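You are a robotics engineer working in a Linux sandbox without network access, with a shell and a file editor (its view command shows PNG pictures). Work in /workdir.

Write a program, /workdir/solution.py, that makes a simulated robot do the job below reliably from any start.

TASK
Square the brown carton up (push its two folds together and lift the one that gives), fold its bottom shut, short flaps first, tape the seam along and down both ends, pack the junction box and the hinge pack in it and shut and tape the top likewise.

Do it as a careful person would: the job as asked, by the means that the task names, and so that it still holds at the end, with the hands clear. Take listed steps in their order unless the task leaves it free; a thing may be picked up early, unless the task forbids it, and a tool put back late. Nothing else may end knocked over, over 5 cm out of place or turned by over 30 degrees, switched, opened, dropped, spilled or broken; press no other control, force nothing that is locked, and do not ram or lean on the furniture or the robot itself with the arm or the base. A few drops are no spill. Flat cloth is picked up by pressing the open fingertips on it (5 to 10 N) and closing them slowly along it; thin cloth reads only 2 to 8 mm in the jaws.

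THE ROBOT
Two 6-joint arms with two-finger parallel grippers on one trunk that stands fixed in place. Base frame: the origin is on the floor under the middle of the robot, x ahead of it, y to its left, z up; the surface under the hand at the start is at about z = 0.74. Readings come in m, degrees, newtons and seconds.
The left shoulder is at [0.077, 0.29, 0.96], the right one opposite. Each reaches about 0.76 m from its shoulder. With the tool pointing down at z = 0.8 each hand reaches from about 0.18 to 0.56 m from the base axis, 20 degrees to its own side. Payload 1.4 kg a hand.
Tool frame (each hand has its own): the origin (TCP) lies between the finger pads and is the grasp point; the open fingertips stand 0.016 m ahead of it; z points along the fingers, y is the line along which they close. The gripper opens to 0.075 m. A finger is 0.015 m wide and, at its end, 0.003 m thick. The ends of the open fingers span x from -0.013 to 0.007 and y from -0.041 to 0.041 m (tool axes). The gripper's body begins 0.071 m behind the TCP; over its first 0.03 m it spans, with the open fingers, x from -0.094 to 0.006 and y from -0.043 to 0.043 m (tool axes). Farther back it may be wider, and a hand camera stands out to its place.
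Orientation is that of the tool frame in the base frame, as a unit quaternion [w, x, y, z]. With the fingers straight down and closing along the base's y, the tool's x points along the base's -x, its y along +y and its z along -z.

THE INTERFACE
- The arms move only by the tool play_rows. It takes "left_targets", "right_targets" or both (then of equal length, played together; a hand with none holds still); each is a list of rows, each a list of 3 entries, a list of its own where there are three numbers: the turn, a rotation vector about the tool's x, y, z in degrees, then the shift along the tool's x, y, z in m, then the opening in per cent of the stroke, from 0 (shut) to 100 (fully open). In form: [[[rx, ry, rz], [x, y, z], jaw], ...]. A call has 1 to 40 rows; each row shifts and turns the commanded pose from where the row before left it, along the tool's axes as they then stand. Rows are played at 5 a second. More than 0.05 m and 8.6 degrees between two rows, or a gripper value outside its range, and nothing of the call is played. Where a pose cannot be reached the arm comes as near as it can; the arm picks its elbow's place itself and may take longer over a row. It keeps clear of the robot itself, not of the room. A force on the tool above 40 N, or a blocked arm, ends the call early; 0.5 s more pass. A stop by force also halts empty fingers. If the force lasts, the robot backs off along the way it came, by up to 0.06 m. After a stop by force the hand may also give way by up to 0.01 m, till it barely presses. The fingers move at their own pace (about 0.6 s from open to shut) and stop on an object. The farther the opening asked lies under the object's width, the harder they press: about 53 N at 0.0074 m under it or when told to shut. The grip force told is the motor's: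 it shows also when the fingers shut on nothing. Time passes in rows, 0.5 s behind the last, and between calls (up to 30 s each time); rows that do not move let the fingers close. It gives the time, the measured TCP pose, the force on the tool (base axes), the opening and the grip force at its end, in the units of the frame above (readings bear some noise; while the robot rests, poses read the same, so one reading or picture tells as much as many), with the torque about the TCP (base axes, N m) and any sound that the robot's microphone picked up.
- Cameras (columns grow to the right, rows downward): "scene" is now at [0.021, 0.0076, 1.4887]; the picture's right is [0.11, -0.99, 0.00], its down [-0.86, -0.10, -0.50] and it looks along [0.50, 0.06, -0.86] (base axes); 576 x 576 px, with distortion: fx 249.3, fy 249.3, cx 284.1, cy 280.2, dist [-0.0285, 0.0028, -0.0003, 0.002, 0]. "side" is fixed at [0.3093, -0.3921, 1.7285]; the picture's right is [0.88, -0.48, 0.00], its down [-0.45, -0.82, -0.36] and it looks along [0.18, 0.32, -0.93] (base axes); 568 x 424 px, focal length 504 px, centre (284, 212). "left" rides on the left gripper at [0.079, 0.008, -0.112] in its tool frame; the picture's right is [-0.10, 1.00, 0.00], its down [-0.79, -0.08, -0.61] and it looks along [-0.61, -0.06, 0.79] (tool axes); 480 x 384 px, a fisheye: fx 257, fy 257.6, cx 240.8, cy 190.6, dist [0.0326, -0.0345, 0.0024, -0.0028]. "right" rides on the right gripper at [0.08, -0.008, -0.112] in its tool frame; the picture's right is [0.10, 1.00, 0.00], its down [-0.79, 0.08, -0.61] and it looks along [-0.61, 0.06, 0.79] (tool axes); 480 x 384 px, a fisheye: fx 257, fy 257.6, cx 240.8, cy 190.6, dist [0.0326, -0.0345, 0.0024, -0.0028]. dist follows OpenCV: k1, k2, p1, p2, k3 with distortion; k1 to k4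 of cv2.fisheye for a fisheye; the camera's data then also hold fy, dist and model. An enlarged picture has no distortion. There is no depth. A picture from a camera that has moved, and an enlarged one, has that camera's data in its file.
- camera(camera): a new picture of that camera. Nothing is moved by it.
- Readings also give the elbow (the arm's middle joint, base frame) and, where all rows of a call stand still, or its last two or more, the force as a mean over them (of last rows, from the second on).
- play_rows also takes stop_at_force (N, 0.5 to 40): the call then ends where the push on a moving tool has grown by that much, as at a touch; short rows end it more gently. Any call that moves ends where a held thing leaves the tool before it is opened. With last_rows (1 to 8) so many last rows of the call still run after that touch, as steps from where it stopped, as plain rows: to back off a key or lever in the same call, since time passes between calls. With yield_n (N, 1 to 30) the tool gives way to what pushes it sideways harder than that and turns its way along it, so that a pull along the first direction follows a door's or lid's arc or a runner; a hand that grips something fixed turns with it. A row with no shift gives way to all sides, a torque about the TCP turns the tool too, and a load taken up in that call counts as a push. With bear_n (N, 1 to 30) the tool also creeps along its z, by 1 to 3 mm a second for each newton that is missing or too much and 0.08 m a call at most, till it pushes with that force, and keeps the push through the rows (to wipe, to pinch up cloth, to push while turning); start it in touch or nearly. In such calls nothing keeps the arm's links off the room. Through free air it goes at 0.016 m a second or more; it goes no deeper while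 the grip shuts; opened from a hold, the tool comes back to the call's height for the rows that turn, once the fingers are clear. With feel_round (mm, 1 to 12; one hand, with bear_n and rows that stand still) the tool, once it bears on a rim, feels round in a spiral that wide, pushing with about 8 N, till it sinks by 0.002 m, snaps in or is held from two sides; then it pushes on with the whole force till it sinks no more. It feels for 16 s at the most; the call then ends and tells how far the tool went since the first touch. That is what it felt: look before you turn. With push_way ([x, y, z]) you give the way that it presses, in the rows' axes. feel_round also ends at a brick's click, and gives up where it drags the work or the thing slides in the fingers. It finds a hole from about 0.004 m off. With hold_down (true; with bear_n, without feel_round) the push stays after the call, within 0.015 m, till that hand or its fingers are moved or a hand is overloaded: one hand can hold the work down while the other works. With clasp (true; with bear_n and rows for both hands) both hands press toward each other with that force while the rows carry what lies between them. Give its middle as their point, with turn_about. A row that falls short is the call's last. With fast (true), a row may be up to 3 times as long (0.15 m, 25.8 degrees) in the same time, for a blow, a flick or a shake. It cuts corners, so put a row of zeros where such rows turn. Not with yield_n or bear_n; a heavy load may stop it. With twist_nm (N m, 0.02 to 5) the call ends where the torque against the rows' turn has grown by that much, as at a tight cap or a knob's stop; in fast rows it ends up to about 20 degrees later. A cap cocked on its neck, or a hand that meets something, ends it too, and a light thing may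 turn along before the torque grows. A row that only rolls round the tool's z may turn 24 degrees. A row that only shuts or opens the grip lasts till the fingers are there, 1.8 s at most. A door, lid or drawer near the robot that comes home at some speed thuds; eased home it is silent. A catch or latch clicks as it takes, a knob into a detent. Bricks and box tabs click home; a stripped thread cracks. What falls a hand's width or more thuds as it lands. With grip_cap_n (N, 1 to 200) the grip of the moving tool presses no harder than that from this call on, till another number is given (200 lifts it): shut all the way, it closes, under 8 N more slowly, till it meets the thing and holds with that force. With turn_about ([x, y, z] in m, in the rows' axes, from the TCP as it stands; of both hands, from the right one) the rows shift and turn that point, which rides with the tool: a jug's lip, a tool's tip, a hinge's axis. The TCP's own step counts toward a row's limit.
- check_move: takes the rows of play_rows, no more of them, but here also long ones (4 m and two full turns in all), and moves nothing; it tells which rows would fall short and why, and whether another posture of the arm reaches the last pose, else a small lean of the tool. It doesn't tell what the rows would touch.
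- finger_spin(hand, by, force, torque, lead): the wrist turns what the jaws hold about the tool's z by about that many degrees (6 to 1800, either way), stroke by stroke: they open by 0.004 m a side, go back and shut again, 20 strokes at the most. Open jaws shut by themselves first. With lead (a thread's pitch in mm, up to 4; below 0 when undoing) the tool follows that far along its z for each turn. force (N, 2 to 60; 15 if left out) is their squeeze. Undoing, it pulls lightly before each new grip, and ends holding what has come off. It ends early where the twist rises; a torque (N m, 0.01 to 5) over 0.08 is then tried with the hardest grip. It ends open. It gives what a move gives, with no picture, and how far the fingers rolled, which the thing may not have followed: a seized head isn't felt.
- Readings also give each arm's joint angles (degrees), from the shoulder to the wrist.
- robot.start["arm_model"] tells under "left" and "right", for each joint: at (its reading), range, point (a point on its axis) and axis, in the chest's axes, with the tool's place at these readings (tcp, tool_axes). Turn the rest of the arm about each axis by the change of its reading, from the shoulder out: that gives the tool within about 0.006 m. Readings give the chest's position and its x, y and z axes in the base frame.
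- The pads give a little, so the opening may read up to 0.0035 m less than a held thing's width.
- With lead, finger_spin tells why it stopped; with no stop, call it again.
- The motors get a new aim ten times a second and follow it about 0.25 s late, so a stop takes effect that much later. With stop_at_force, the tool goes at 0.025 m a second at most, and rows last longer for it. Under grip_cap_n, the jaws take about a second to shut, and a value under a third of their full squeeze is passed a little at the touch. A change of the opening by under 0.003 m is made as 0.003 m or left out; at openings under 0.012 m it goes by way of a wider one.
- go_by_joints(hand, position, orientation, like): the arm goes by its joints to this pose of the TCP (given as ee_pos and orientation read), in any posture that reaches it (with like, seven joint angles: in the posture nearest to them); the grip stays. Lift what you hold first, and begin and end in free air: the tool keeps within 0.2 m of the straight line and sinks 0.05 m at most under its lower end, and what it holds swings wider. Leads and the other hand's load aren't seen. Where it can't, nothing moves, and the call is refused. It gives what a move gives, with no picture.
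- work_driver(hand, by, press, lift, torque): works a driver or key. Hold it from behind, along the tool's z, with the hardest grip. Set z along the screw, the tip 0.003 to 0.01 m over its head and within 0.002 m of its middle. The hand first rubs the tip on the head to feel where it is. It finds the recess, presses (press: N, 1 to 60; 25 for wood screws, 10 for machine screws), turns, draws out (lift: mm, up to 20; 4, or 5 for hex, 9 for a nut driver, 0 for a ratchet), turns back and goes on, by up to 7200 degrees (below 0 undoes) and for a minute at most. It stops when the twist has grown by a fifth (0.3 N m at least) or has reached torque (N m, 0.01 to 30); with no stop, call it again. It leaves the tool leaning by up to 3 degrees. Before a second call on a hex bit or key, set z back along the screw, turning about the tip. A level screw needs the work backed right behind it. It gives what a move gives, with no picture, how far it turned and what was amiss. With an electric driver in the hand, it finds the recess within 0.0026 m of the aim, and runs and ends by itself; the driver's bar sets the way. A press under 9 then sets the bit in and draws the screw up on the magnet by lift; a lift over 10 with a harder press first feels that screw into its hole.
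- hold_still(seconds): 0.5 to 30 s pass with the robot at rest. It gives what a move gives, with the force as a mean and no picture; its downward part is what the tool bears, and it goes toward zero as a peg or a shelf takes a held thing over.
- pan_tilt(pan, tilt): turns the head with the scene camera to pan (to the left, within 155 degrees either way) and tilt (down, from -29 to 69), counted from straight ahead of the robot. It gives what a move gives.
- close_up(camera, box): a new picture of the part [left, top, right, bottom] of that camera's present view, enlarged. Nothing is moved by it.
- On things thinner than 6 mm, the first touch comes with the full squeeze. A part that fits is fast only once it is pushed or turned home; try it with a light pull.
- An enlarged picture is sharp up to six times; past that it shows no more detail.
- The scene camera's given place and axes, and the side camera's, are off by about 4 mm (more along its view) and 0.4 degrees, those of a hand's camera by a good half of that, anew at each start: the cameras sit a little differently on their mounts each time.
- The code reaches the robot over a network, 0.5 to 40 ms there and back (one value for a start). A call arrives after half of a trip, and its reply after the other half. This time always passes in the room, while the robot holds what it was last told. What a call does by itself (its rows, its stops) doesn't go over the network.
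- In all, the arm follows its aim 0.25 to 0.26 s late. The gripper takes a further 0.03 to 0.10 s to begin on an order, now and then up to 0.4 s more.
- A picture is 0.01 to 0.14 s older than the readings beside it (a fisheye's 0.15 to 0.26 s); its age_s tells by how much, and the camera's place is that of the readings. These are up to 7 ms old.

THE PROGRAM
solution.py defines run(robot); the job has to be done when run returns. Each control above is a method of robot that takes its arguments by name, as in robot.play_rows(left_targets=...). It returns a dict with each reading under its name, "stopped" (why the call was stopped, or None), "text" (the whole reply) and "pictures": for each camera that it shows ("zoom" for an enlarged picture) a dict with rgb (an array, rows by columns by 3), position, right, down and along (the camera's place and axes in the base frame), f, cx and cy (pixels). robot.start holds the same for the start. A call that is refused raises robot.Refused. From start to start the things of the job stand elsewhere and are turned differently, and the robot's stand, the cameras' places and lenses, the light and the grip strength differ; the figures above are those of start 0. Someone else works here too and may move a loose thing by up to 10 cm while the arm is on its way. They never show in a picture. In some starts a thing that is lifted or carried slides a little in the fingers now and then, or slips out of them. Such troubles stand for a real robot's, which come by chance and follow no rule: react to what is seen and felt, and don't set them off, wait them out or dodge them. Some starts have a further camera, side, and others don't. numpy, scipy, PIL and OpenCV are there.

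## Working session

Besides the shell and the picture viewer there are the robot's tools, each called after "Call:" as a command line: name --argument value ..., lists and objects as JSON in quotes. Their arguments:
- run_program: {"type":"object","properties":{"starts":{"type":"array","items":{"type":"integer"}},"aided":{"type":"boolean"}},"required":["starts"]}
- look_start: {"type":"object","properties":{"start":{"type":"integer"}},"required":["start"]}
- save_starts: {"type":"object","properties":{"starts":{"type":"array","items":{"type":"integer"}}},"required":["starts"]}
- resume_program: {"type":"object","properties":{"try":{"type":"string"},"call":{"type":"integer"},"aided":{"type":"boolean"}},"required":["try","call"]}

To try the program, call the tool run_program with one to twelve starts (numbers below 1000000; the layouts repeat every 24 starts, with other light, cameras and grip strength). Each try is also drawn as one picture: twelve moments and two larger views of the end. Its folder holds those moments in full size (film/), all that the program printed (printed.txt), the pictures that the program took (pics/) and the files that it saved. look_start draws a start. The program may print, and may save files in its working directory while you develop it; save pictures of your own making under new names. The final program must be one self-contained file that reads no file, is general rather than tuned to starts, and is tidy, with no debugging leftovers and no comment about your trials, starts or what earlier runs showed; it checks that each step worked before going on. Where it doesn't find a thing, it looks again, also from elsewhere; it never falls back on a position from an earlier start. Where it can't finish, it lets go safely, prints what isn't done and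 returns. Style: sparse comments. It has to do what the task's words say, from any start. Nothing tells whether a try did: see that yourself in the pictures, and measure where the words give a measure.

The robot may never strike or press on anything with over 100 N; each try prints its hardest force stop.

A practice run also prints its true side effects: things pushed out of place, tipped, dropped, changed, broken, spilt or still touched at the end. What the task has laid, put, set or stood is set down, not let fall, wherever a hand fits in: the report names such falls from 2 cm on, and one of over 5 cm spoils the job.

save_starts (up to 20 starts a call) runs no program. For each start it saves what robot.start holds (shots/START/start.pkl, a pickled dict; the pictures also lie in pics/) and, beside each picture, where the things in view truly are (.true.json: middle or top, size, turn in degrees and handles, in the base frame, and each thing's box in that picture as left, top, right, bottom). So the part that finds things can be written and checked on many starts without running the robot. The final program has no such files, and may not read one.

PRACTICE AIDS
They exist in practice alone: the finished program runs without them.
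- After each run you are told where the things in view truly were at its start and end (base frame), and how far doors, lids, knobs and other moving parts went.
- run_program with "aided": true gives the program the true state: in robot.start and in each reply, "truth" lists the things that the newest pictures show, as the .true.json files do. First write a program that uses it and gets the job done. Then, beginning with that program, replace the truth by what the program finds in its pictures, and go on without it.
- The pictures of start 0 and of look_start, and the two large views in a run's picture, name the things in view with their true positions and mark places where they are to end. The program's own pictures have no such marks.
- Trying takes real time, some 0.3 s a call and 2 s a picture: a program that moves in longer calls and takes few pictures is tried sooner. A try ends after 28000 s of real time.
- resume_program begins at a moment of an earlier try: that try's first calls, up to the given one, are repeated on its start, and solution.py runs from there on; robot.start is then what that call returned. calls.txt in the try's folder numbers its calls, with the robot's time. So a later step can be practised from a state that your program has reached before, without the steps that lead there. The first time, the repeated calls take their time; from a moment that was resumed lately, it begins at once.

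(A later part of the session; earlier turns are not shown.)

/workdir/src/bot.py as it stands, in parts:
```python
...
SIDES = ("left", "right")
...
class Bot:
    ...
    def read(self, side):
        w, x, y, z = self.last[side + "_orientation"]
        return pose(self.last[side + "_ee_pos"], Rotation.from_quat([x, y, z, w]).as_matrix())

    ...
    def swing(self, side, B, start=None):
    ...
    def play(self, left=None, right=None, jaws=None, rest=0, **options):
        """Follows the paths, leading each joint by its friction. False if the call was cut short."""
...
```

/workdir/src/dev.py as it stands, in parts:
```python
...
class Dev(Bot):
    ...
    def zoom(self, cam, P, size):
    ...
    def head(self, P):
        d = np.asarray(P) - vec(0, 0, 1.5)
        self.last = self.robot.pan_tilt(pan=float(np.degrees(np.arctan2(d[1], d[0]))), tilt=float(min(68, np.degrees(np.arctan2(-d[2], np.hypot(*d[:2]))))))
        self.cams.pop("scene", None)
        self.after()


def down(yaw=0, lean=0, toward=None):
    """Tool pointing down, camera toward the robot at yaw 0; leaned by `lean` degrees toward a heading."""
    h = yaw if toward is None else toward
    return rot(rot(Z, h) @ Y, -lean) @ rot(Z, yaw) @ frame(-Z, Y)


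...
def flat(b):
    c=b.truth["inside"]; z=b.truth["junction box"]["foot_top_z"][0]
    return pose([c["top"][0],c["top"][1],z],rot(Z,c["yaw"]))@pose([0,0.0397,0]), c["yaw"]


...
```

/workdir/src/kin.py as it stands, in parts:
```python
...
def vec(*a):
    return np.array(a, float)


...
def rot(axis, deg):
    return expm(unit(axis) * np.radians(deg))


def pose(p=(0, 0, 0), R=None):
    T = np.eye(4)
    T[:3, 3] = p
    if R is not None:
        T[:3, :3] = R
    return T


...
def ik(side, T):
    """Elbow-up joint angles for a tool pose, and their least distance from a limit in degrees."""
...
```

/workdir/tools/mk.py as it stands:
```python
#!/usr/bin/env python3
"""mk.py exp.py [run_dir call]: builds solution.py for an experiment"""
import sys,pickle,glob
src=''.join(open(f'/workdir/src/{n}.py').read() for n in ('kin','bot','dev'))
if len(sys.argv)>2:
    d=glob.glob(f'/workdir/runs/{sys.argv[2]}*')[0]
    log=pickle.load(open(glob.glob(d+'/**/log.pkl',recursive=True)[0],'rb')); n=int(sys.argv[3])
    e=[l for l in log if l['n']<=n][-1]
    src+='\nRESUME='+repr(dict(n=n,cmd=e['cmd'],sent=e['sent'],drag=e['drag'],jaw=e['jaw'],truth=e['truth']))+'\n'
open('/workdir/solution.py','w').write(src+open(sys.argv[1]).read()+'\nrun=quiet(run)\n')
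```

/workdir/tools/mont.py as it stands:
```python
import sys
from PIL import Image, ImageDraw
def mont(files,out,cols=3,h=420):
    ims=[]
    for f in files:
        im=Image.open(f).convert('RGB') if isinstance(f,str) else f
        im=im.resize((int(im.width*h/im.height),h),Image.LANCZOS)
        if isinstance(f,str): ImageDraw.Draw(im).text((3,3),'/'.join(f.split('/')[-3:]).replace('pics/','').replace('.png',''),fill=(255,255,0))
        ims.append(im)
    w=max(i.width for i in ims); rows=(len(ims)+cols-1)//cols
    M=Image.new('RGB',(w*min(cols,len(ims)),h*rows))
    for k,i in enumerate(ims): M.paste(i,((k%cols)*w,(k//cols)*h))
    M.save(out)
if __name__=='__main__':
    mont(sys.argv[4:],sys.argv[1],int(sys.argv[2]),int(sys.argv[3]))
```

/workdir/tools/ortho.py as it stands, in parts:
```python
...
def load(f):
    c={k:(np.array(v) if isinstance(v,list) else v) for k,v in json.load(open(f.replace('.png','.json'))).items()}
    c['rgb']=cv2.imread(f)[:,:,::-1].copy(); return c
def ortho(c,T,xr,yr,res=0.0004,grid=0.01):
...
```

View /workdir/v/a.png

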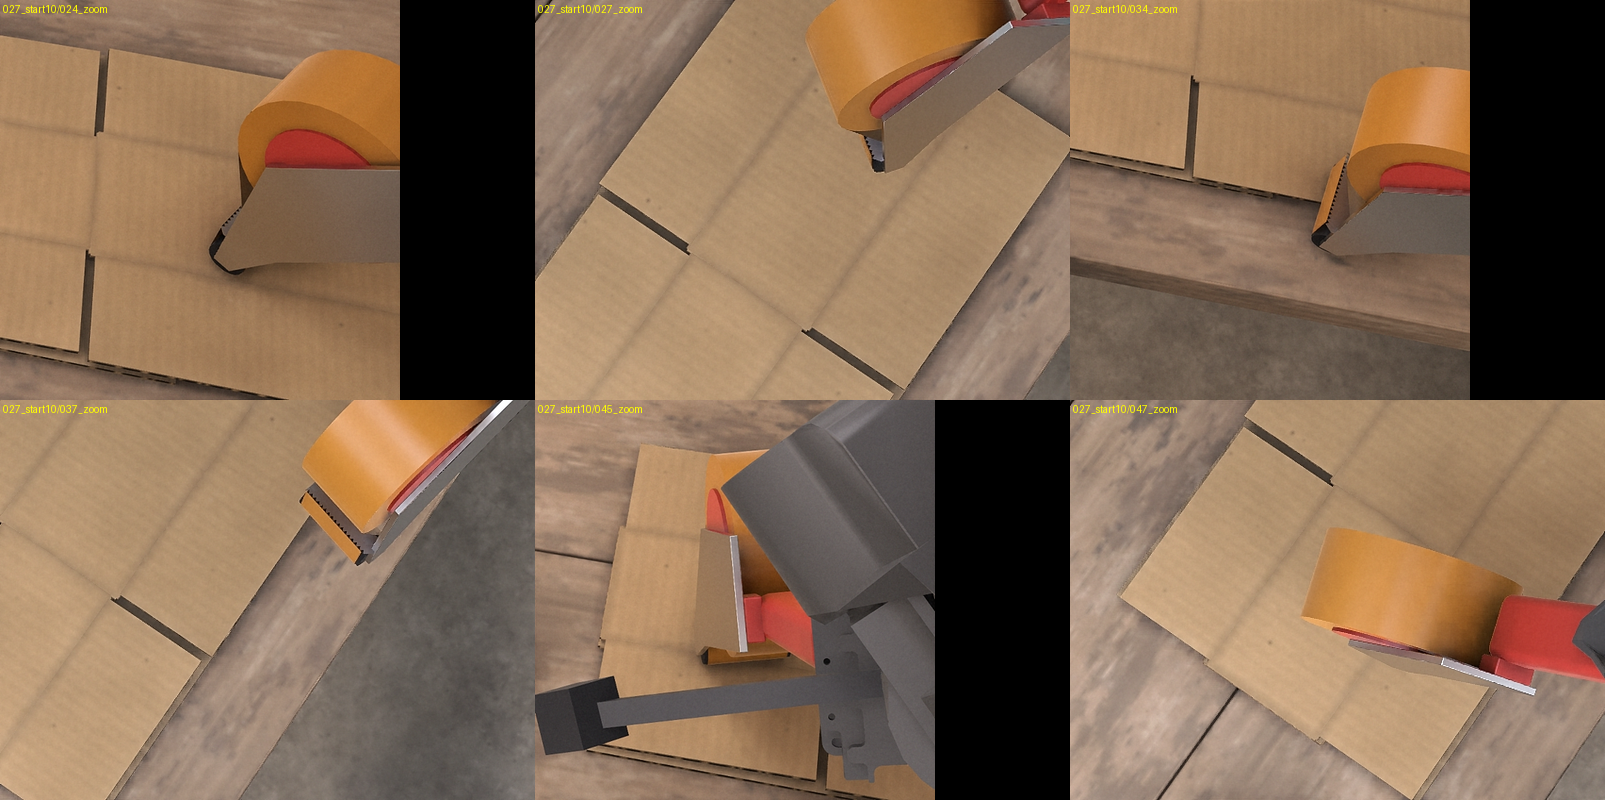

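View /workdir/v/lay0.png

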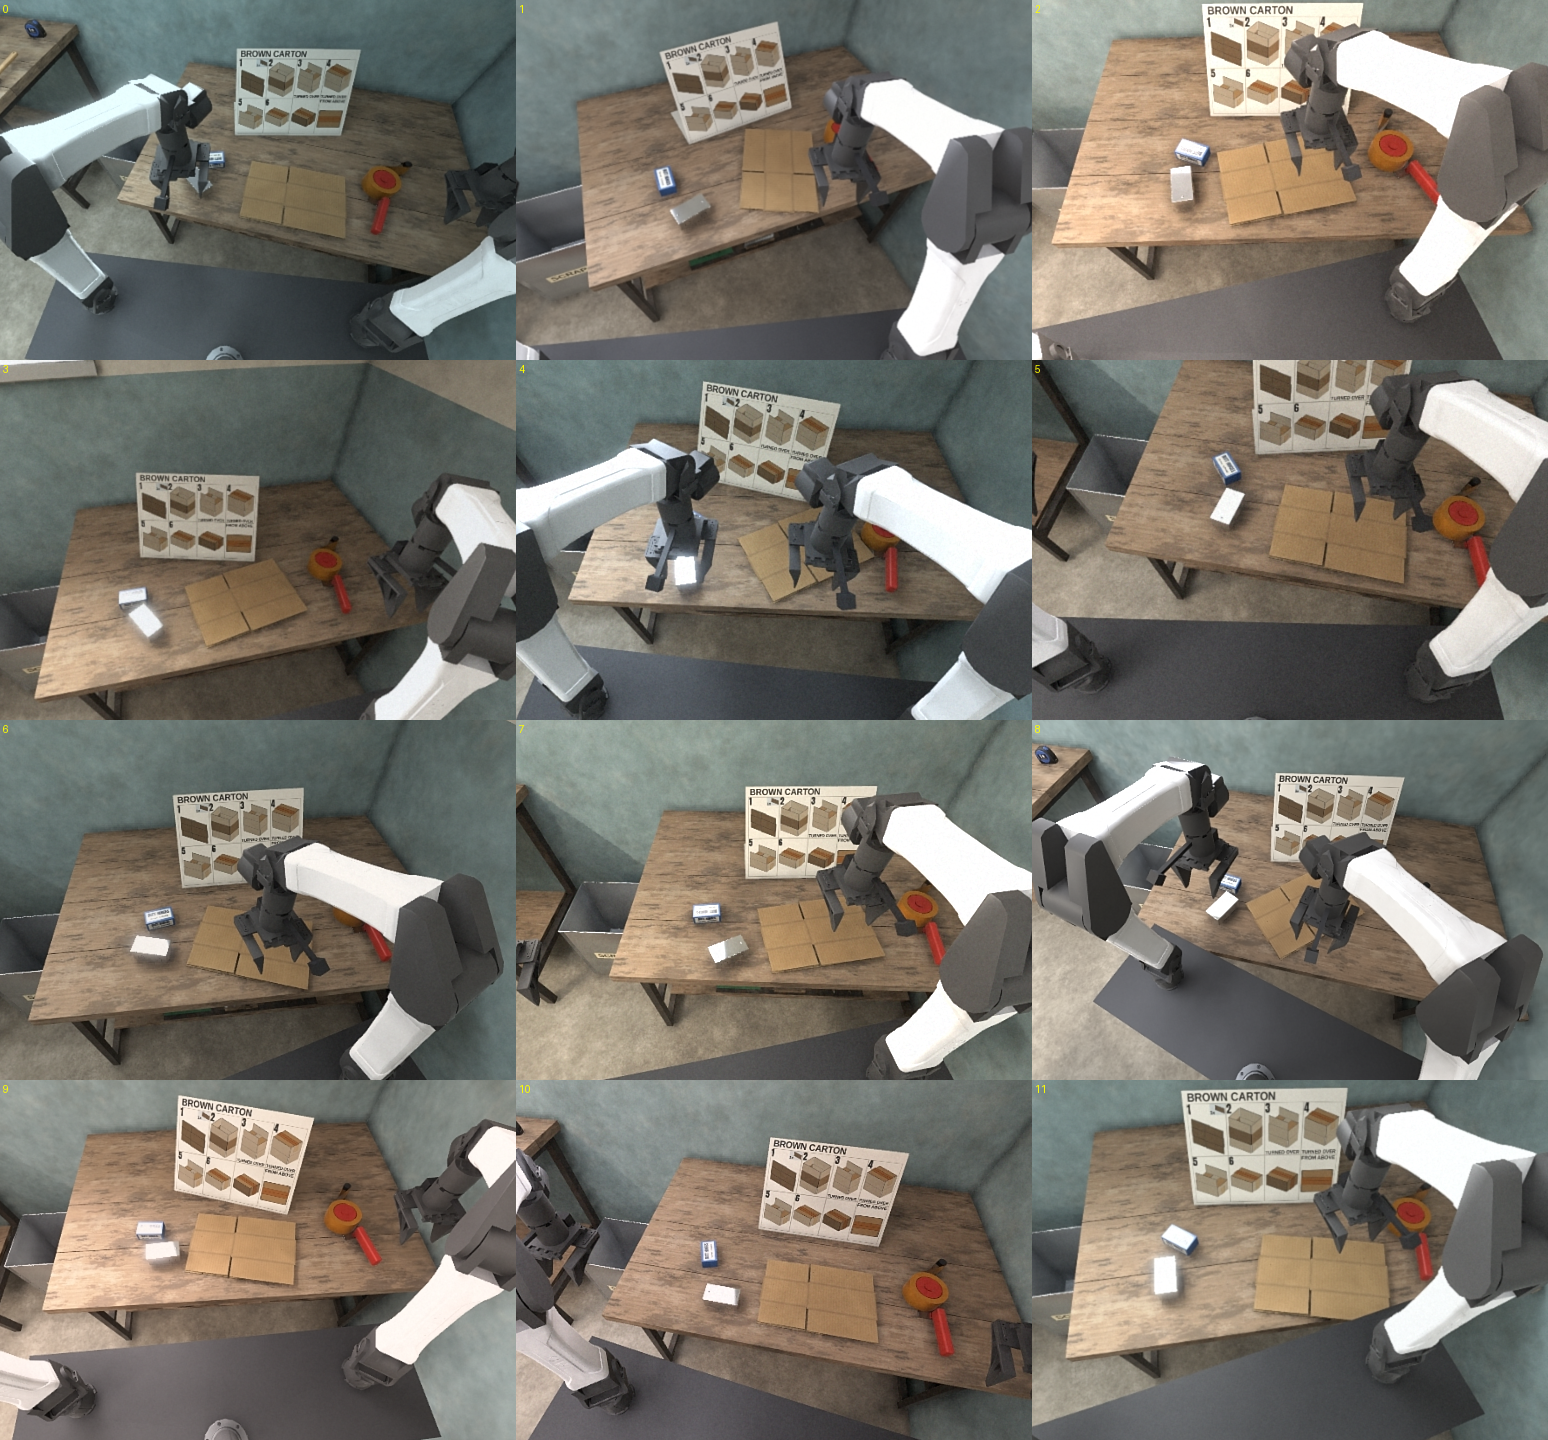

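```bash
cd /workdir && cat tools/ortho.py && python3 - <<'E'
import json,glob,numpy as np
for s in range(24):
    T={}
    for f in glob.glob(f'shots/{s}/pics/*.true.json'):
        for t in json.load(open(f))['things']: T[t['name']]=t
    g=lambda n,k='centre':('%.2f %5.2f %4d'%(*T[n][k][:2],T[n]['yaw']) if n in T else ' '*15)
    print('%2d'%s,'C',g('brown carton'),'| L',g('leaflet'),'| G',g('red tape gun'),'| J',g('junction box'),'| H',g('hinge pack'),[n for n in T if 'carton' not in n and n not in('leaflet','red tape gun','junction box','hinge pack')])
E
```

```text
import sys,json,numpy as np,cv2
exec(''.join(open(f'/workdir/src/{n}.py').read() for n in ('kin','bot','dev')))
def load(f):
    c={k:(np.array(v) if isinstance(v,list) else v) for k,v in json.load(open(f.replace('.png','.json'))).items()}
    c['rgb']=cv2.imread(f)[:,:,::-1].copy(); return c
def ortho(c,T,xr,yr,res=0.0004,grid=0.01):
    xs=np.arange(xr[0],xr[1],res); ys=np.arange(yr[1],yr[0],-res)
    G=np.stack(list(np.meshgrid(xs,ys))+[np.zeros((len(ys),len(xs)))],-1)
    uv=project(c,at(T,G)).astype(np.float32)
    im=cv2.remap(c['rgb'],uv[...,0],uv[...,1],cv2.INTER_CUBIC)[:,:,::-1].copy()
    if grid:
        for x in np.arange(np.ceil(xr[0]/grid),xr[1]/grid)*grid:
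            for y in np.arange(np.ceil(yr[0]/grid),yr[1]/grid)*grid:
                cv2.circle(im,(int(round((x-xr[0])/res)),int(round((yr[1]-y)/res))),1,(255,255,255),-1)
            if round(x/grid)%2==0: cv2.putText(im,'%d'%round(x*1000),(int((x-xr[0])/res)-8,12),0,0.35,(0,255,255))
        for y in np.arange(np.ceil(yr[0]/grid),yr[1]/grid)*grid:
            if round(y/grid)%2==0: cv2.putText(im,'%d'%round(y*1000),(0,int((yr[1]-y)/res)+4),0,0.35,(0,255,255))
    return im
 0 C                 | L                 | G 0.48 -0.47  -24 | J 0.46  0.15   44 | H 0.56  0.11  101 []
 1 C 0.59 -0.18   -9 | L                 | G                 | J 0.50  0.09  120 | H 0.62  0.17 -166 []
 2 C 0.45 -0.11  -91 | L 0.76 -0.24 -103 | G 0.41 -0.50   11 | J 0.46  0.09   -3 | H 0.57  0.05   57 []
 3 C 0.52 -0.12  -80 | L                 | G 0.56 -0.50  -12 | J 0.49  0.12   33 | H 0.59  0.16  -89 []
 4 C 0.50 -0.08  -59 | L                 | G 0.56 -0.37   -9 | J 0.41  0.20 -165 | H 0.58  0.19 -120 []
 5 C 0.45 -0.14 -101 | L                 | G 0.43 -0.53   -1 | J 0.48  0.09  159 | H 0.63  0.10 -151 []
 6 C 0.54 -0.23 -124 | L                 | G                 | J 0.56 -0.00 -119 | H 0.67 -0.05  -93 []
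 7 C 0.48 -0.27  -92 | L                 | G                 | J 0.45 -0.06  105 | H 0.61 -0.02   84 []
 8 C 0.41  0.12  -33 | L                 | G                 | J 0.34  0.32  -11 | H 0.44  0.36  -83 []
 9 C                 | L                 | G 0.52 -0.47    9 | J 0.47  0.14   92 | H 0.57  0.19  -95 []
10 C 0.48 -0.01  -84 | L                 | G 0.56 -0.40    6 | J 0.40  0.19  -84 | H 0.54  0.28   23 []
11 C 0.36 -0.25 -115 | L 0.70 -0.28 -107 | G 0.37 -0.60  -24 | J 0.44  0.07   -9 | H 0.55  0.01   42 []
12 C 0.54 -0.18 -120 | L                 | G 0.51 -0.50    1 | J 0.51  0.02  -85 | H 0.65  0.10   86 []
13 C 0.51 -0.17  -68 | L                 | G                 | J 0.41  0.08 -131 | H 0.59  0.08 -113 []
14 C 0.49 -0.18 -112 | L 0.72 -0.05  -80 | G 0.53 -0.51   20 | J 0.37  0.15 -108 | H 0.49  0.15   26 []
15 C 0.47 -0.14  -87 | L                 | G 0.45 -0.50  -13 | J 0.49  0.12   64 | H 0.61  0.14  145 []
16 C 0.52 -0.29  -68 | L                 | G                 | J 0.54 -0.06  119 | H 0.70 -0.04  114 []
17 C 0.50 -0.15  -88 | L 0.71 -0.13  -85 | G 0.50 -0.50   24 | J 0.43  0.15   65 | H 0.57  0.17   31 []
18 C 0.35 -0.10  -71 | L 0.66 -0.20  -95 | G 0.32 -0.49    1 | J 0.33  0.09    3 | H 0.48  0.09  113 []
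19 C 0.40 -0.02  -95 | L                 | G 0.49 -0.46   30 | J 0.36  0.21  -91 | H 0.48  0.17   53 []
20 C 0.55 -0.13 -121 | L                 | G 0.45 -0.54  -14 | J 0.50  0.09   63 | H 0.68  0.09 -127 []
21 C 0.42 -0.08 -122 | L 0.67 -0.10  -93 | G 0.44 -0.51  -24 | J 0.34  0.14    1 | H 0.48  0.15   95 []
22 C 0.42 -0.14  -38 | L                 | G 0.41 -0.47    1 | J 0.47  0.18   28 | H 0.61  0.17 -123 []
23 C 0.44 -0.17  -75 | L 0.76 -0.27  -96 | G                 | J 0.51  0.00 -160 | H 0.62 -0.04 -118 []
```

```bash
cd /workdir && cat > /tmp/top.py <<'E'
exec(open('/workdir/tools/ortho.py').read())
import glob
ims=[]
for s in range(24):
    T={}
    for f in glob.glob(f'shots/{s}/pics/*.true.json'):
        for t in json.load(open(f))['things']: T[t['name']]=t
    z=T['junction box']['foot_top_z'][0]
    c=load(f'shots/{s}/pics/000_scene.png')
    res=0.004
    im=ortho(c,pose([0,0,z],rot(Z,-90)),(-0.5,0.9),(0.1,0.9),res,0)
    px=lambda x,y:(int((-y+0.5)/res),int((0.9-x)/res))
    for x in (0.3,0.4,0.5,0.6): 
        for y in np.arange(-0.8,0.5,0.1): cv2.circle(im,px(x,y),2 if abs(y)<1e-6 else 1,(255,255,0) if x!=0.4 else (0,0,255),-1)
    cv2.putText(im,str(s),(2,14),0,0.5,(0,255,255))
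    ims.append(im[:200,:350])
cv2.imwrite('v/a.png',np.vstack([np.hstack(ims[i:i+4]) for i in range(0,24,4)]))
E
python3 /tmp/top.py
```

```text
(no output)
```

View /workdir/v/a.png

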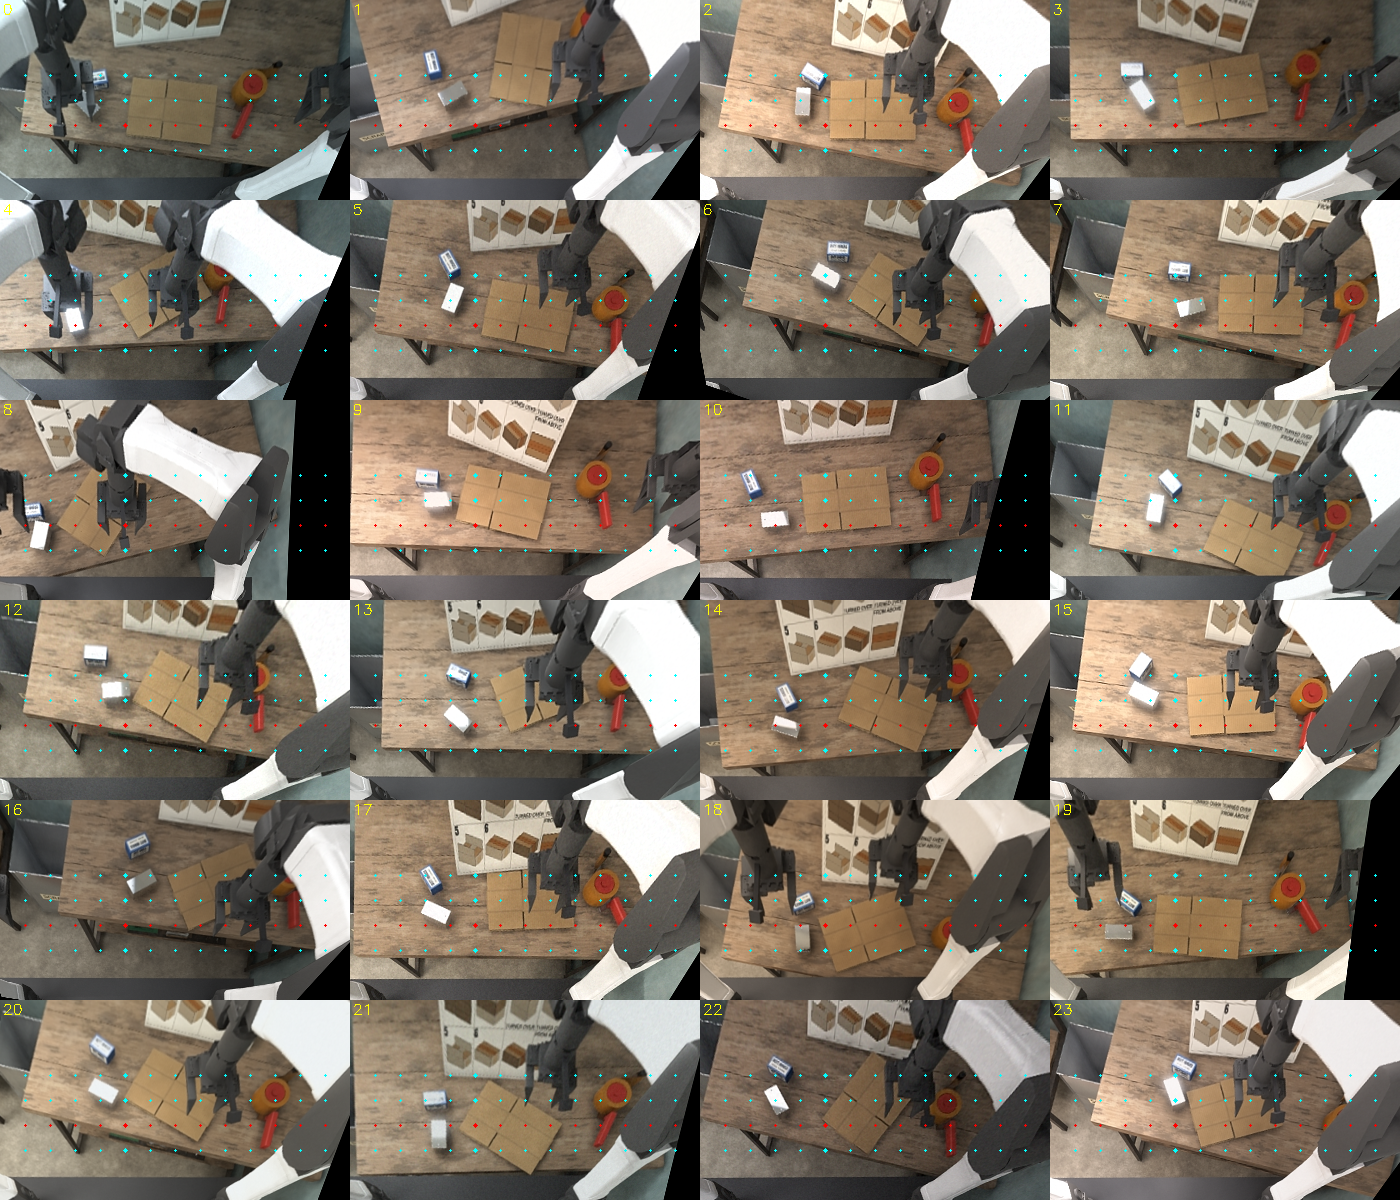

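```bash
cd /workdir && cat > exp/e14.py <<'E'

def run(robot):
    b=Dev(robot)
    park={"left":pose([0.2,0.47,1.0],down(50,10)),"right":pose([0.17,-0.5,1.0],down(-60,10))}
    b.play(left=b.swing("left",park["left"]),right=b.swing("right",park["right"]))
    b.head([0.48,-0.12,0.74])
    for y in (0.15,-0.15,-0.45): b.zoom("scene",[0.52,y,0.74],0.55)
    rng=np.random.default_rng(1)
    for i in range(24):
        P={}
        for s,sg in (("left",1),("right",-1)):
            while True:
                p=vec(rng.uniform(0.33,0.5),-0.05+sg*rng.uniform(0.15,0.3),rng.uniform(0.88,1.0))
                h=-sg*rng.uniform(0,100); lean=rng.uniform(0,55)
                T=pose(p,down(-sg*20+rng.uniform(-90,90),lean,h))
                if ik(s,T)[1]>5 and (T[:3,:3]@vec(-0.61,0,0.79))[2]<-0.3: break
            P[s]=b.swing(s,T)
        b.play(**P,rest=1)
        for s in SIDES: robot.camera(camera=s)["pictures"][s]["rgb"]
E
python3 tools/mk.py exp/e14.py
```

```text
(no output)
```

Call:
run_program --starts '[10,19,5]' --aided true

```text
start 10: the program ran to its end; ended at 90 s after 78 calls; force stops 0; side effects: none; picture: runs/028_start10/film.png
truly, at the start (base frame, m): brown carton middle [0.485, -0.015, 0.75], turned -84.0 degrees; junction box middle [0.399, 0.188, 0.769], turned -84.0 degrees; brown carton inside top [0.446, -0.019, 0.822], turned -84.0 degrees; hinge pack middle [0.544, 0.283, 0.765], turned 23.0 degrees; brown carton right bottom flap middle [0.425, -0.192, 0.753], turned to -0.0 degrees (shut 90.0, open 0.0); red tape gun middle [0.555, -0.399, 0.777], turned 6.0 degrees; brown carton back bottom flap middle [0.418, -0.162, 0.759], turned to 0.0 degrees (shut 90.0, open 0.0); brown carton back wall middle [0.499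, -0.154, 0.759], turned to 178.0 degrees (shut 90.0, open 0.0)
truly, at the end (base frame, m): brown carton middle [0.485, -0.015, 0.75], turned -84.0 degrees; junction box middle [0.399, 0.188, 0.769], turned -84.0 degrees; brown carton inside top [0.446, -0.019, 0.822], turned -84.0 degrees; hinge pack middle [0.544, 0.283, 0.765], turned 23.0 degrees; brown carton right bottom flap middle [0.425, -0.192, 0.753], turned to -0.0 degrees (shut 90.0, open 0.0); brown carton back bottom flap middle [0.418, -0.162, 0.759], turned to 0.0 degrees (shut 90.0, open 0.0); brown carton back wall middle [0.499, -0.154, 0.759], turned to 178.0 degrees (shut 90.0, open 0.0); brown carton left bottom flap middle [0.405, 0.007, 0.756], turned to 0.0 degrees (shut 90.0, open 0.0); brown carton front bottom flap middle [0.404, -0.023, 0.75], turned to 0.0 degrees (shut 90.0, open 0.0); brown carton back top flap middle [0.58, -0.146, 0.759], turned to 0.0 degrees (shut 90.0, open 0.0); brown carton left wall middle [0.482, 0.015, 0.756], turned to 2.0 degrees (shut 90.0, open 0.0); red tape gun middle [0.555, -0.399, 0.777], turned 6.0 degrees; brown carton left top flap middle [0.559, 0.023, 0.756], turned to 0.0 degrees (shut 90.0, open 0.0); brown carton front top flap middle [0.566, -0.006, 0.75], turned to 0.0 degrees (shut 90.0, open 0.0)
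truly, parts that move: brown carton right bottom flap turns from 90 (shut) to 0 (open) degrees: -0 at the start, -0 to -0 on the way, -0 at the end; brown carton back bottom flap turns from 90 (shut) to 0 (open) degrees: 0 at the start, 0 to 0 on the way, 0 at the end; brown carton back wall turns from 90 (shut) to 0 (open) degrees: 178 at the start, 178 to 178 on the way, 178 at the end; brown carton left bottom flap turns from 90 (shut) to 0 (open) degrees: 0 at the start, 0 to 0 on the way, 0 at the end; brown carton left wall turns from 90 (shut) to 0 (open) degrees: 2 at the start, 2 to 2 on the way, 2 at the end; brown carton left top flap turns from 90 (shut) to 0 (open) degrees: 0 at the start, 0 to 0 on the way, 0 at the end; brown carton back top flap turns from 90 (shut) to 0 (open) degrees: 0 at the start, 0 to 0 on the way, 0 at the end; brown carton front bottom flap turns from 90 (shut) to 0 (open) degrees: 0 at the start, 0 to 0 on the way, 0 at the end

start 19: the program ran to its end; ended at 91 s after 78 calls; force stops 0; side effects: none; picture: runs/028_start19/film.png
truly, at the start (base frame, m): brown carton middle [0.398, -0.022, 0.735], turned -95.0 degrees; junction box middle [0.356, 0.209, 0.754], turned -91.0 degrees; brown carton inside top [0.359, -0.019, 0.806], turned -95.0 degrees; hinge pack middle [0.478, 0.175, 0.75], turned 53.0 degrees; red tape gun middle [0.489, -0.459, 0.762], turned 30.0 degrees; brown carton left bottom flap middle [0.323, 0.014, 0.741], turned to 0.0 degrees (shut 90.0, open 0.0); brown carton left wall middle [0.401, 0.008, 0.741], turned to 2.0 degrees (shut 90.0, open 0.0); brown carton front bottom flap middle [0.317, -0.016, 0.735], turned to 0.0 degrees (shut 90.0, open 0.0); brown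 carton left top flap middle [0.478, 0.002, 0.741], turned to 0.0 degrees (shut 90.0, open 0.0); brown carton front top flap middle [0.479, -0.029, 0.735], turned to 0.0 degrees (shut 90.0, open 0.0); brown carton right wall middle [0.385, -0.192, 0.737], turned to 2.0 degrees (shut 90.0, open 0.0); brown carton right bottom flap middle [0.308, -0.186, 0.737], turned to -0.0 degrees (shut 90.0, open 0.0); brown carton right top flap middle [0.462, -0.198, 0.737], turned to -0.0 degrees (shut 90.0, open 0.0); brown carton back wall middle [0.387, -0.162, 0.744], turned to 178.0 degrees (shut 90.0, open 0.0); brown carton back bottom flap middle [0.306, -0.155, 0.744], turned to 0.0 degrees (shut 90.0, open 0.0); brown carton back top flap middle [0.468, -0.168, 0.744], turned to 0.0 degrees (shut 90.0, open 0.0)
truly, at the end (base frame, m): brown carton middle [0.398, -0.022, 0.735], turned -95.0 degrees; junction box middle [0.356, 0.209, 0.754], turned -91.0 degrees; brown carton inside top [0.359, -0.019, 0.806], turned -95.0 degrees; hinge pack middle [0.478, 0.175, 0.75], turned 53.0 degrees; brown carton right wall middle [0.385, -0.192, 0.737], turned to 2.0 degrees (shut 90.0, open 0.0); brown carton back wall middle [0.387, -0.162, 0.744], turned to 178.0 degrees (shut 90.0, open 0.0); brown carton right bottom flap middle [0.308, -0.186, 0.737], turned to -0.0 degrees (shut 90.0, open 0.0); brown carton back bottom flap middle [0.306, -0.155, 0.744], turned to 0.0 degrees (shut 90.0, open 0.0); brown carton right top flap middle [0.462, -0.198, 0.737], turned to -0.0 degrees (shut 90.0, open 0.0); brown carton back top flap middle [0.468, -0.168, 0.744], turned to 0.0 degrees (shut 90.0, open 0.0); brown carton left bottom flap middle [0.323, 0.014, 0.741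], turned to 0.0 degrees (shut 90.0, open 0.0); brown carton left wall middle [0.401, 0.008, 0.741], turned to 2.0 degrees (shut 90.0, open 0.0); brown carton front bottom flap middle [0.317, -0.016, 0.735], turned to 0.0 degrees (shut 90.0, open 0.0); red tape gun middle [0.489, -0.459, 0.762], turned 30.0 degrees; brown carton front top flap middle [0.479, -0.029, 0.735], turned to 0.0 degrees (shut 90.0, open 0.0); brown carton left top flap middle [0.478, 0.002, 0.741], turned to 0.0 degrees (shut 90.0, open 0.0)
truly, parts that move: brown carton left bottom flap turns from 90 (shut) to 0 (open) degrees: 0 at the start, 0 to 0 on the way, 0 at the end; brown carton left wall turns from 90 (shut) to 0 (open) degrees: 2 at the start, 2 to 2 on the way, 2 at the end; brown carton front bottom flap turns from 90 (shut) to 0 (open) degrees: 0 at the start, 0 to 0 on the way, 0 at the end; brown carton left top flap turns from 90 (shut) to 0 (open) degrees: 0 at the start, 0 to 0 on the way, 0 at the end; brown carton front top flap turns from 90 (shut) to 0 (open) degrees: 0 at the start, 0 to 0 on the way, 0 at the end; brown carton right wall turns from 90 (shut) to 0 (open) degrees: 2 at the start, 2 to 2 on the way, 2 at the end; brown carton right bottom flap turns from 90 (shut) to 0 (open) degrees: -0 at the start, -0 to -0 on the way, -0 at the end; brown carton right top flap turns from 90 (shut) to 0 (open) degrees: -0 at the start, -0 to -0 on the way, -0 at the end

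start 5: the program ran to its end; ended at 90 s after 78 calls; force stops 0; side effects: none; picture: runs/028_start5/film.png
truly, at the start (base frame, m): brown carton middle [0.451, -0.142, 0.738], turned -101.0 degrees; junction box middle [0.484, 0.085, 0.757], turned 159.0 degrees; brown carton inside top [0.412, -0.134, 0.809], turned -101.0 degrees; hinge pack middle [0.627, 0.098, 0.753], turned -151.0 degrees; brown carton back bottom flap middle [0.343, -0.263, 0.746], turned to 0.0 degrees (shut 90.0, open 0.0); brown carton back wall middle [0.423, -0.279, 0.746], turned to 178.0 degrees (shut 90.0, open 0.0); brown carton front bottom flap middle [0.371, -0.126, 0.738], turned to 0.0 degrees (shut 90.0, open 0.0); brown carton left bottom flap middle [0.381, -0.097, 0.744], turned to 0.0 degrees (shut 90.0, open 0.0); brown carton left wall middle [0.457, -0.113, 0.744], turned to 2.0 degrees (shut 90.0, open 0.0); brown carton back top flap middle [0.503, -0.295, 0.746], turned to 0.0 degrees (shut 90.0, open 0.0); brown carton front top flap middle [0.531, -0.158, 0.738], turned to 0.0 degrees (shut 90.0, open 0.0); brown carton left top flap middle [0.533, -0.128, 0.744], turned to 0.0 degrees (shut 90.0, open 0.0); red tape gun middle [0.431, -0.527, 0.765], turned -1.0 degrees
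truly, at the end (base frame, m): brown carton middle [0.451, -0.142, 0.738], turned -101.0 degrees; junction box middle [0.484, 0.085, 0.757], turned 159.0 degrees; brown carton inside top [0.412, -0.134, 0.809], turned -101.0 degrees; hinge pack middle [0.627, 0.098, 0.753], turned -151.0 degrees; brown carton back bottom flap middle [0.343, -0.263, 0.746], turned to 0.0 degrees (shut 90.0, open 0.0); brown carton back wall middle [0.423, -0.279, 0.746], turned to 178.0 degrees (shut 90.0, open 0.0); brown carton front bottom flap middle [0.371, -0.126, 0.738], turned to 0.0 degrees (shut 90.0, open 0.0); brown carton left bottom flap middle [0.381, -0.097, 0.744], turned to 0.0 degrees (shut 90.0, open 0.0); brown carton back top flap middle [0.503, -0.295, 0.746], turned to 0.0 degrees (shut 90.0, open 0.0); brown carton left wall middle [0.457, -0.113, 0.744], turned to 2.0 degrees (shut 90.0, open 0.0); brown carton front top flap middle [0.531, -0.158, 0.738], turned to 0.0 degrees (shut 90.0, open 0.0); brown carton left top flap middle [0.533, -0.128, 0.744], turned to 0.0 degrees (shut 90.0, open 0.0); red tape gun middle [0.431, -0.527, 0.765], turned -1.0 degrees
truly, parts that move: brown carton back bottom flap turns from 90 (shut) to 0 (open) degrees: 0 at the start, 0 to 0 on the way, 0 at the end; brown carton back wall turns from 90 (shut) to 0 (open) degrees: 178 at the start, 178 to 178 on the way, 178 at the end; brown carton front bottom flap turns from 90 (shut) to 0 (open) degrees: 0 at the start, 0 to 0 on the way, 0 at the end; brown carton left bottom flap turns from 90 (shut) to 0 (open) degrees: 0 at the start, 0 to 0 on the way, 0 at the end; brown carton left wall turns from 90 (shut) to 0 (open) degrees: 2 at the start, 2 to 2 on the way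, 2 at the end; brown carton back top flap turns from 90 (shut) to 0 (open) degrees: 0 at the start, 0 to 0 on the way, 0 at the end; brown carton front top flap turns from 90 (shut) to 0 (open) degrees: 0 at the start, 0 to 0 on the way, 0 at the end; brown carton left top flap turns from 90 (shut) to 0 (open) degrees: 0 at the start, 0 to 0 on the way, 0 at the end
```

```bash
cd /workdir && cat runs/02[89]*/out.txt runs/030*/out.txt | cut -c1-200; ls runs/028*/pics | tr '\n' ' '; cat runs/028*/pics/005_zoom.json | tr -d ' \n'; echo; cat runs/028*/pics/000_left.json | tr -d ' \n'; cat runs/028*/pics/000_scene.json | tr -d ' \n'; python3 tools/mont.py v/a.png 5 300 runs/028*/pics/*_scene.png runs/028*/pics/*zoom.png $(ls runs/028*/pics/*_left.png | tail -5) $(ls runs/028*/pics/*_right.png | tail -5)
```

```text
runs/028_start10/pics: 000_left.json 000_left.png 000_right.json 000_right.png 000_scene.json 000_scene.png 000_side.json 000_side.png 003_scene.json 003_scene.png 004_zoom.json 004_zoom.png 005_zoom.json 005_zoom.png 006_zoom.json 006_zoom.png 008_left.json 008_left.png 009_right.json 009_right.png 012_left.json 012_left.png 013_right.json 013_right.png 015_left.json 015_left.png 016_right.json 016_right.png 018_left.json 018_left.png 019_right.json 019_right.png 022_left.json 022_left.png 023_right.json 023_right.png 025_left.json 025_left.png 026_right.json 026_right.png 029_left.json 029_left.png 030_right.json 030_right.png 032_left.json 032_left.png 033_right.json 033_right.png 036_left.json 036_left.png 037_right.json 037_right.png 039_left.json 039_left.png 040_right.json 040_right.png 043_left.json 043_left.png 044_right.json 044_right.png 046_left.json 046_left.png 047_right.json 047_right.png 050_left.json 050_left.png 051_right.json 051_right.png 053_left.json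 053_left.png 054_right.json 054_right.png 057_left.json 057_left.png 058_right.json 058_right.png 060_left.json 060_left.png 061_right.json 061_right.png 064_left.json 064_left.png 065_right.json 065_right.png 067_left.json 067_left.png 068_right.json 068_right.png 070_left.json 070_left.png 071_right.json 071_right.png 074_left.json 074_left.png 075_right.json 075_right.png 077_left.json 077_left.png 078_right.json 078_right.png 081_left.json 081_left.png 082_right.json 082_right.png 084_left.json 084_left.png 085_right.json 085_right.png 088_left.json 088_left.png 089_right.json 089_right.png  runs/028_start19/pics: 000_left.json 000_left.png 000_right.json 000_right.png 000_scene.json 000_scene.png 000_side.json 000_side.png 003_scene.json 003_scene.png 004_zoom.json 004_zoom.png 005_zoom.json 005_zoom.png 006_zoom.json 006_zoom.png 008_left.json 008_left.png 009_right.json 009_right.png 012_left.json 012_left.png 013_right.json 013_right.png 015_left.json 015_left.png 016_right.json 016_right.png 018_left.json 018_left.png 019_right.json 019_right.png 022_left.json 022_left.png 023_right.json 023_right.png 025_left.json 025_left.png 026_right.json 026_right.png 029_left.json 029_left.png 030_right.json 030_right.png 032_left.json 032_left.png 033_right.json 033_right.png 036_left.json 036_left.png 037_right.json 037_right.png 039_left.json 039_left.png 040_right.json 040_right.png 043_left.json 043_left.png 044_right.json 044_right.png 046_left.json 046_left.png 047_right.json 047_right.png 050_left.json 050_left.png 051_right.json 051_right.png 053_left.json 053_left.png 054_right.json 054_right.png 057_left.json 057_left.png 058_right.json 058_right.png 060_left.json 060_left.png 061_right.json 061_right.png 064_left.json 064_left.png 065_right.json 065_right.png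 067_left.json 067_left.png 068_right.json 068_right.png 070_left.json 070_left.png 071_right.json 071_right.png 074_left.json 074_left.png 075_right.json 075_right.png 077_left.json 077_left.png 078_right.json 078_right.png 081_left.json 081_left.png 082_right.json 082_right.png 084_left.json 084_left.png 085_right.json 085_right.png 088_left.json 088_left.png 089_right.json 089_right.png  runs/028_start5/pics: 000_left.json 000_left.png 000_right.json 000_right.png 000_scene.json 000_scene.png 000_side.json 000_side.png 003_scene.json 003_scene.png 004_zoom.json 004_zoom.png 005_zoom.json 005_zoom.png 006_zoom.json 006_zoom.png 008_left.json 008_left.png 009_right.json 009_right.png 012_left.json 012_left.png 013_right.json 013_right.png 015_left.json 015_left.png 016_right.json 016_right.png 018_left.json 018_left.png 019_right.json 019_right.png 022_left.json 022_left.png 023_right.json 023_right.png 025_left.json 025_left.png 026_right.json 026_right.png 029_left.json 029_left.png 030_right.json 030_right.png 032_left.json 032_left.png 033_right.json 033_right.png 036_left.json 036_left.png 037_right.json 037_right.png 039_left.json 039_left.png 040_right.json 040_right.png 043_left.json 043_left.png 044_right.json 044_right.png 046_left.json 046_left.png 047_right.json 047_right.png 050_left.json 050_left.png 051_right.json 051_right.png 053_left.json 053_left.png 054_right.json 054_right.png 057_left.json 057_left.png 058_right.json 058_right.png 060_left.json 060_left.png 061_right.json 061_right.png 064_left.json 064_left.png 065_right.json 065_right.png 067_left.json 067_left.png 068_right.json 068_right.png 070_left.json 070_left.png 071_right.json 071_right.png 074_left.json 074_left.png 075_right.json 075_right.png 077_left.json 077_left.png 078_right.json 078_right.png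 081_left.json 081_left.png 082_right.json 082_right.png 084_left.json 084_left.png 085_right.json 085_right.png 088_left.json 088_left.png 089_right.json 089_right.png {"position":[0.0226,-0.0172,1.4921],"right":[-0.2428,-0.9701,0.0],"down":[-0.8133,0.2035,-0.5452],"along":[0.5289,-0.1323,-0.8383],"f":951.5,"cx":280.5,"cy":310.8,"age_s":0.026}{"position":[0.0228,-0.0171,1.4923],"right":[-0.2417,-0.9704,0.0],"down":[-0.8122,0.2023,-0.5471],"along":[0.5309,-0.1322,-0.837],"f":948.0,"cx":280.4,"cy":307.4,"age_s":0.018}{"position":[0.0226,-0.0171,1.4923],"right":[-0.2425,-0.9702,0.0],"down":[-0.8127,0.2031,-0.5462],"along":[0.5299,-0.1324,-0.8377],"f":952.1,"cx":280.0,"cy":309.3,"age_s":0.086}
{"position":[0.16,0.4997,1.099],"right":[0.0847,0.9964,0.0051],"down":[0.7947,-0.0706,0.6028],"along":[0.601,-0.047,-0.7979],"f":257.0,"cx":240.8,"cy":190.6,"fy":257.6,"dist":[0.0326,-0.0345,0.0024,-0.0028],"model":"fisheye","age_s":0.176}{"position":[0.265,0.1995,1.0826],"right":[0.1077,0.9942,0.0072],"down":[0.7857,-0.0896,0.6121],"along":[0.6092,-0.0603,-0.7907],"f":257.0,"cx":240.8,"cy":190.6,"fy":257.6,"dist":[0.0326,-0.0345,0.0024,-0.0028],"model":"fisheye","age_s":0.207}{"position":[0.2717,0.4931,1.0599],"right":[0.0842,0.9963,0.0128],"down":[0.7861,-0.0743,0.6137],"along":[0.6124,-0.0416,-0.7895],"f":257.0,"cx":240.8,"cy":190.6,"fy":257.6,"dist":[0.0326,-0.0345,0.0024,-0.0028],"model":"fisheye","age_s":0.234}{"position":[0.0239,0.0209,1.4948],"right":[0.287,-0.9579,0.0],"down":[-0.7833,-0.2346,-0.5757],"along":[0.5515,0.1652,-0.8177],"f":280.9,"cx":284.1,"cy":280.2,"fy":280.8,"dist":[-0.0285,0.0028,-0.0003,0.002,0],"model":"radial","age_s":0.023}{"position":[0.013,0.0176,1.4831],"right":[0.2852,-0.9585,0.0],"down":[-0.867,-0.258,-0.4263],"along":[0.4086,0.1216,-0.9046],"f":276.6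,"cx":284.1,"cy":280.2,"fy":276.6,"dist":[-0.0285,0.0028,-0.0003,0.002,0],"model":"radial","age_s":0.02}{"position":[0.016,0.0014,1.4836],"right":[0.0212,-0.9998,0.0],"down":[-0.9014,-0.0191,-0.4325],"along":[0.4324,0.0092,-0.9017],"f":322.5,"cx":284.1,"cy":280.2,"fy":322.5,"dist":[-0.0285,0.0028,-0.0003,0.002,0],"model":"radial","age_s":0.093}cat: 'runs/030*/out.txt': No such file or directory
```

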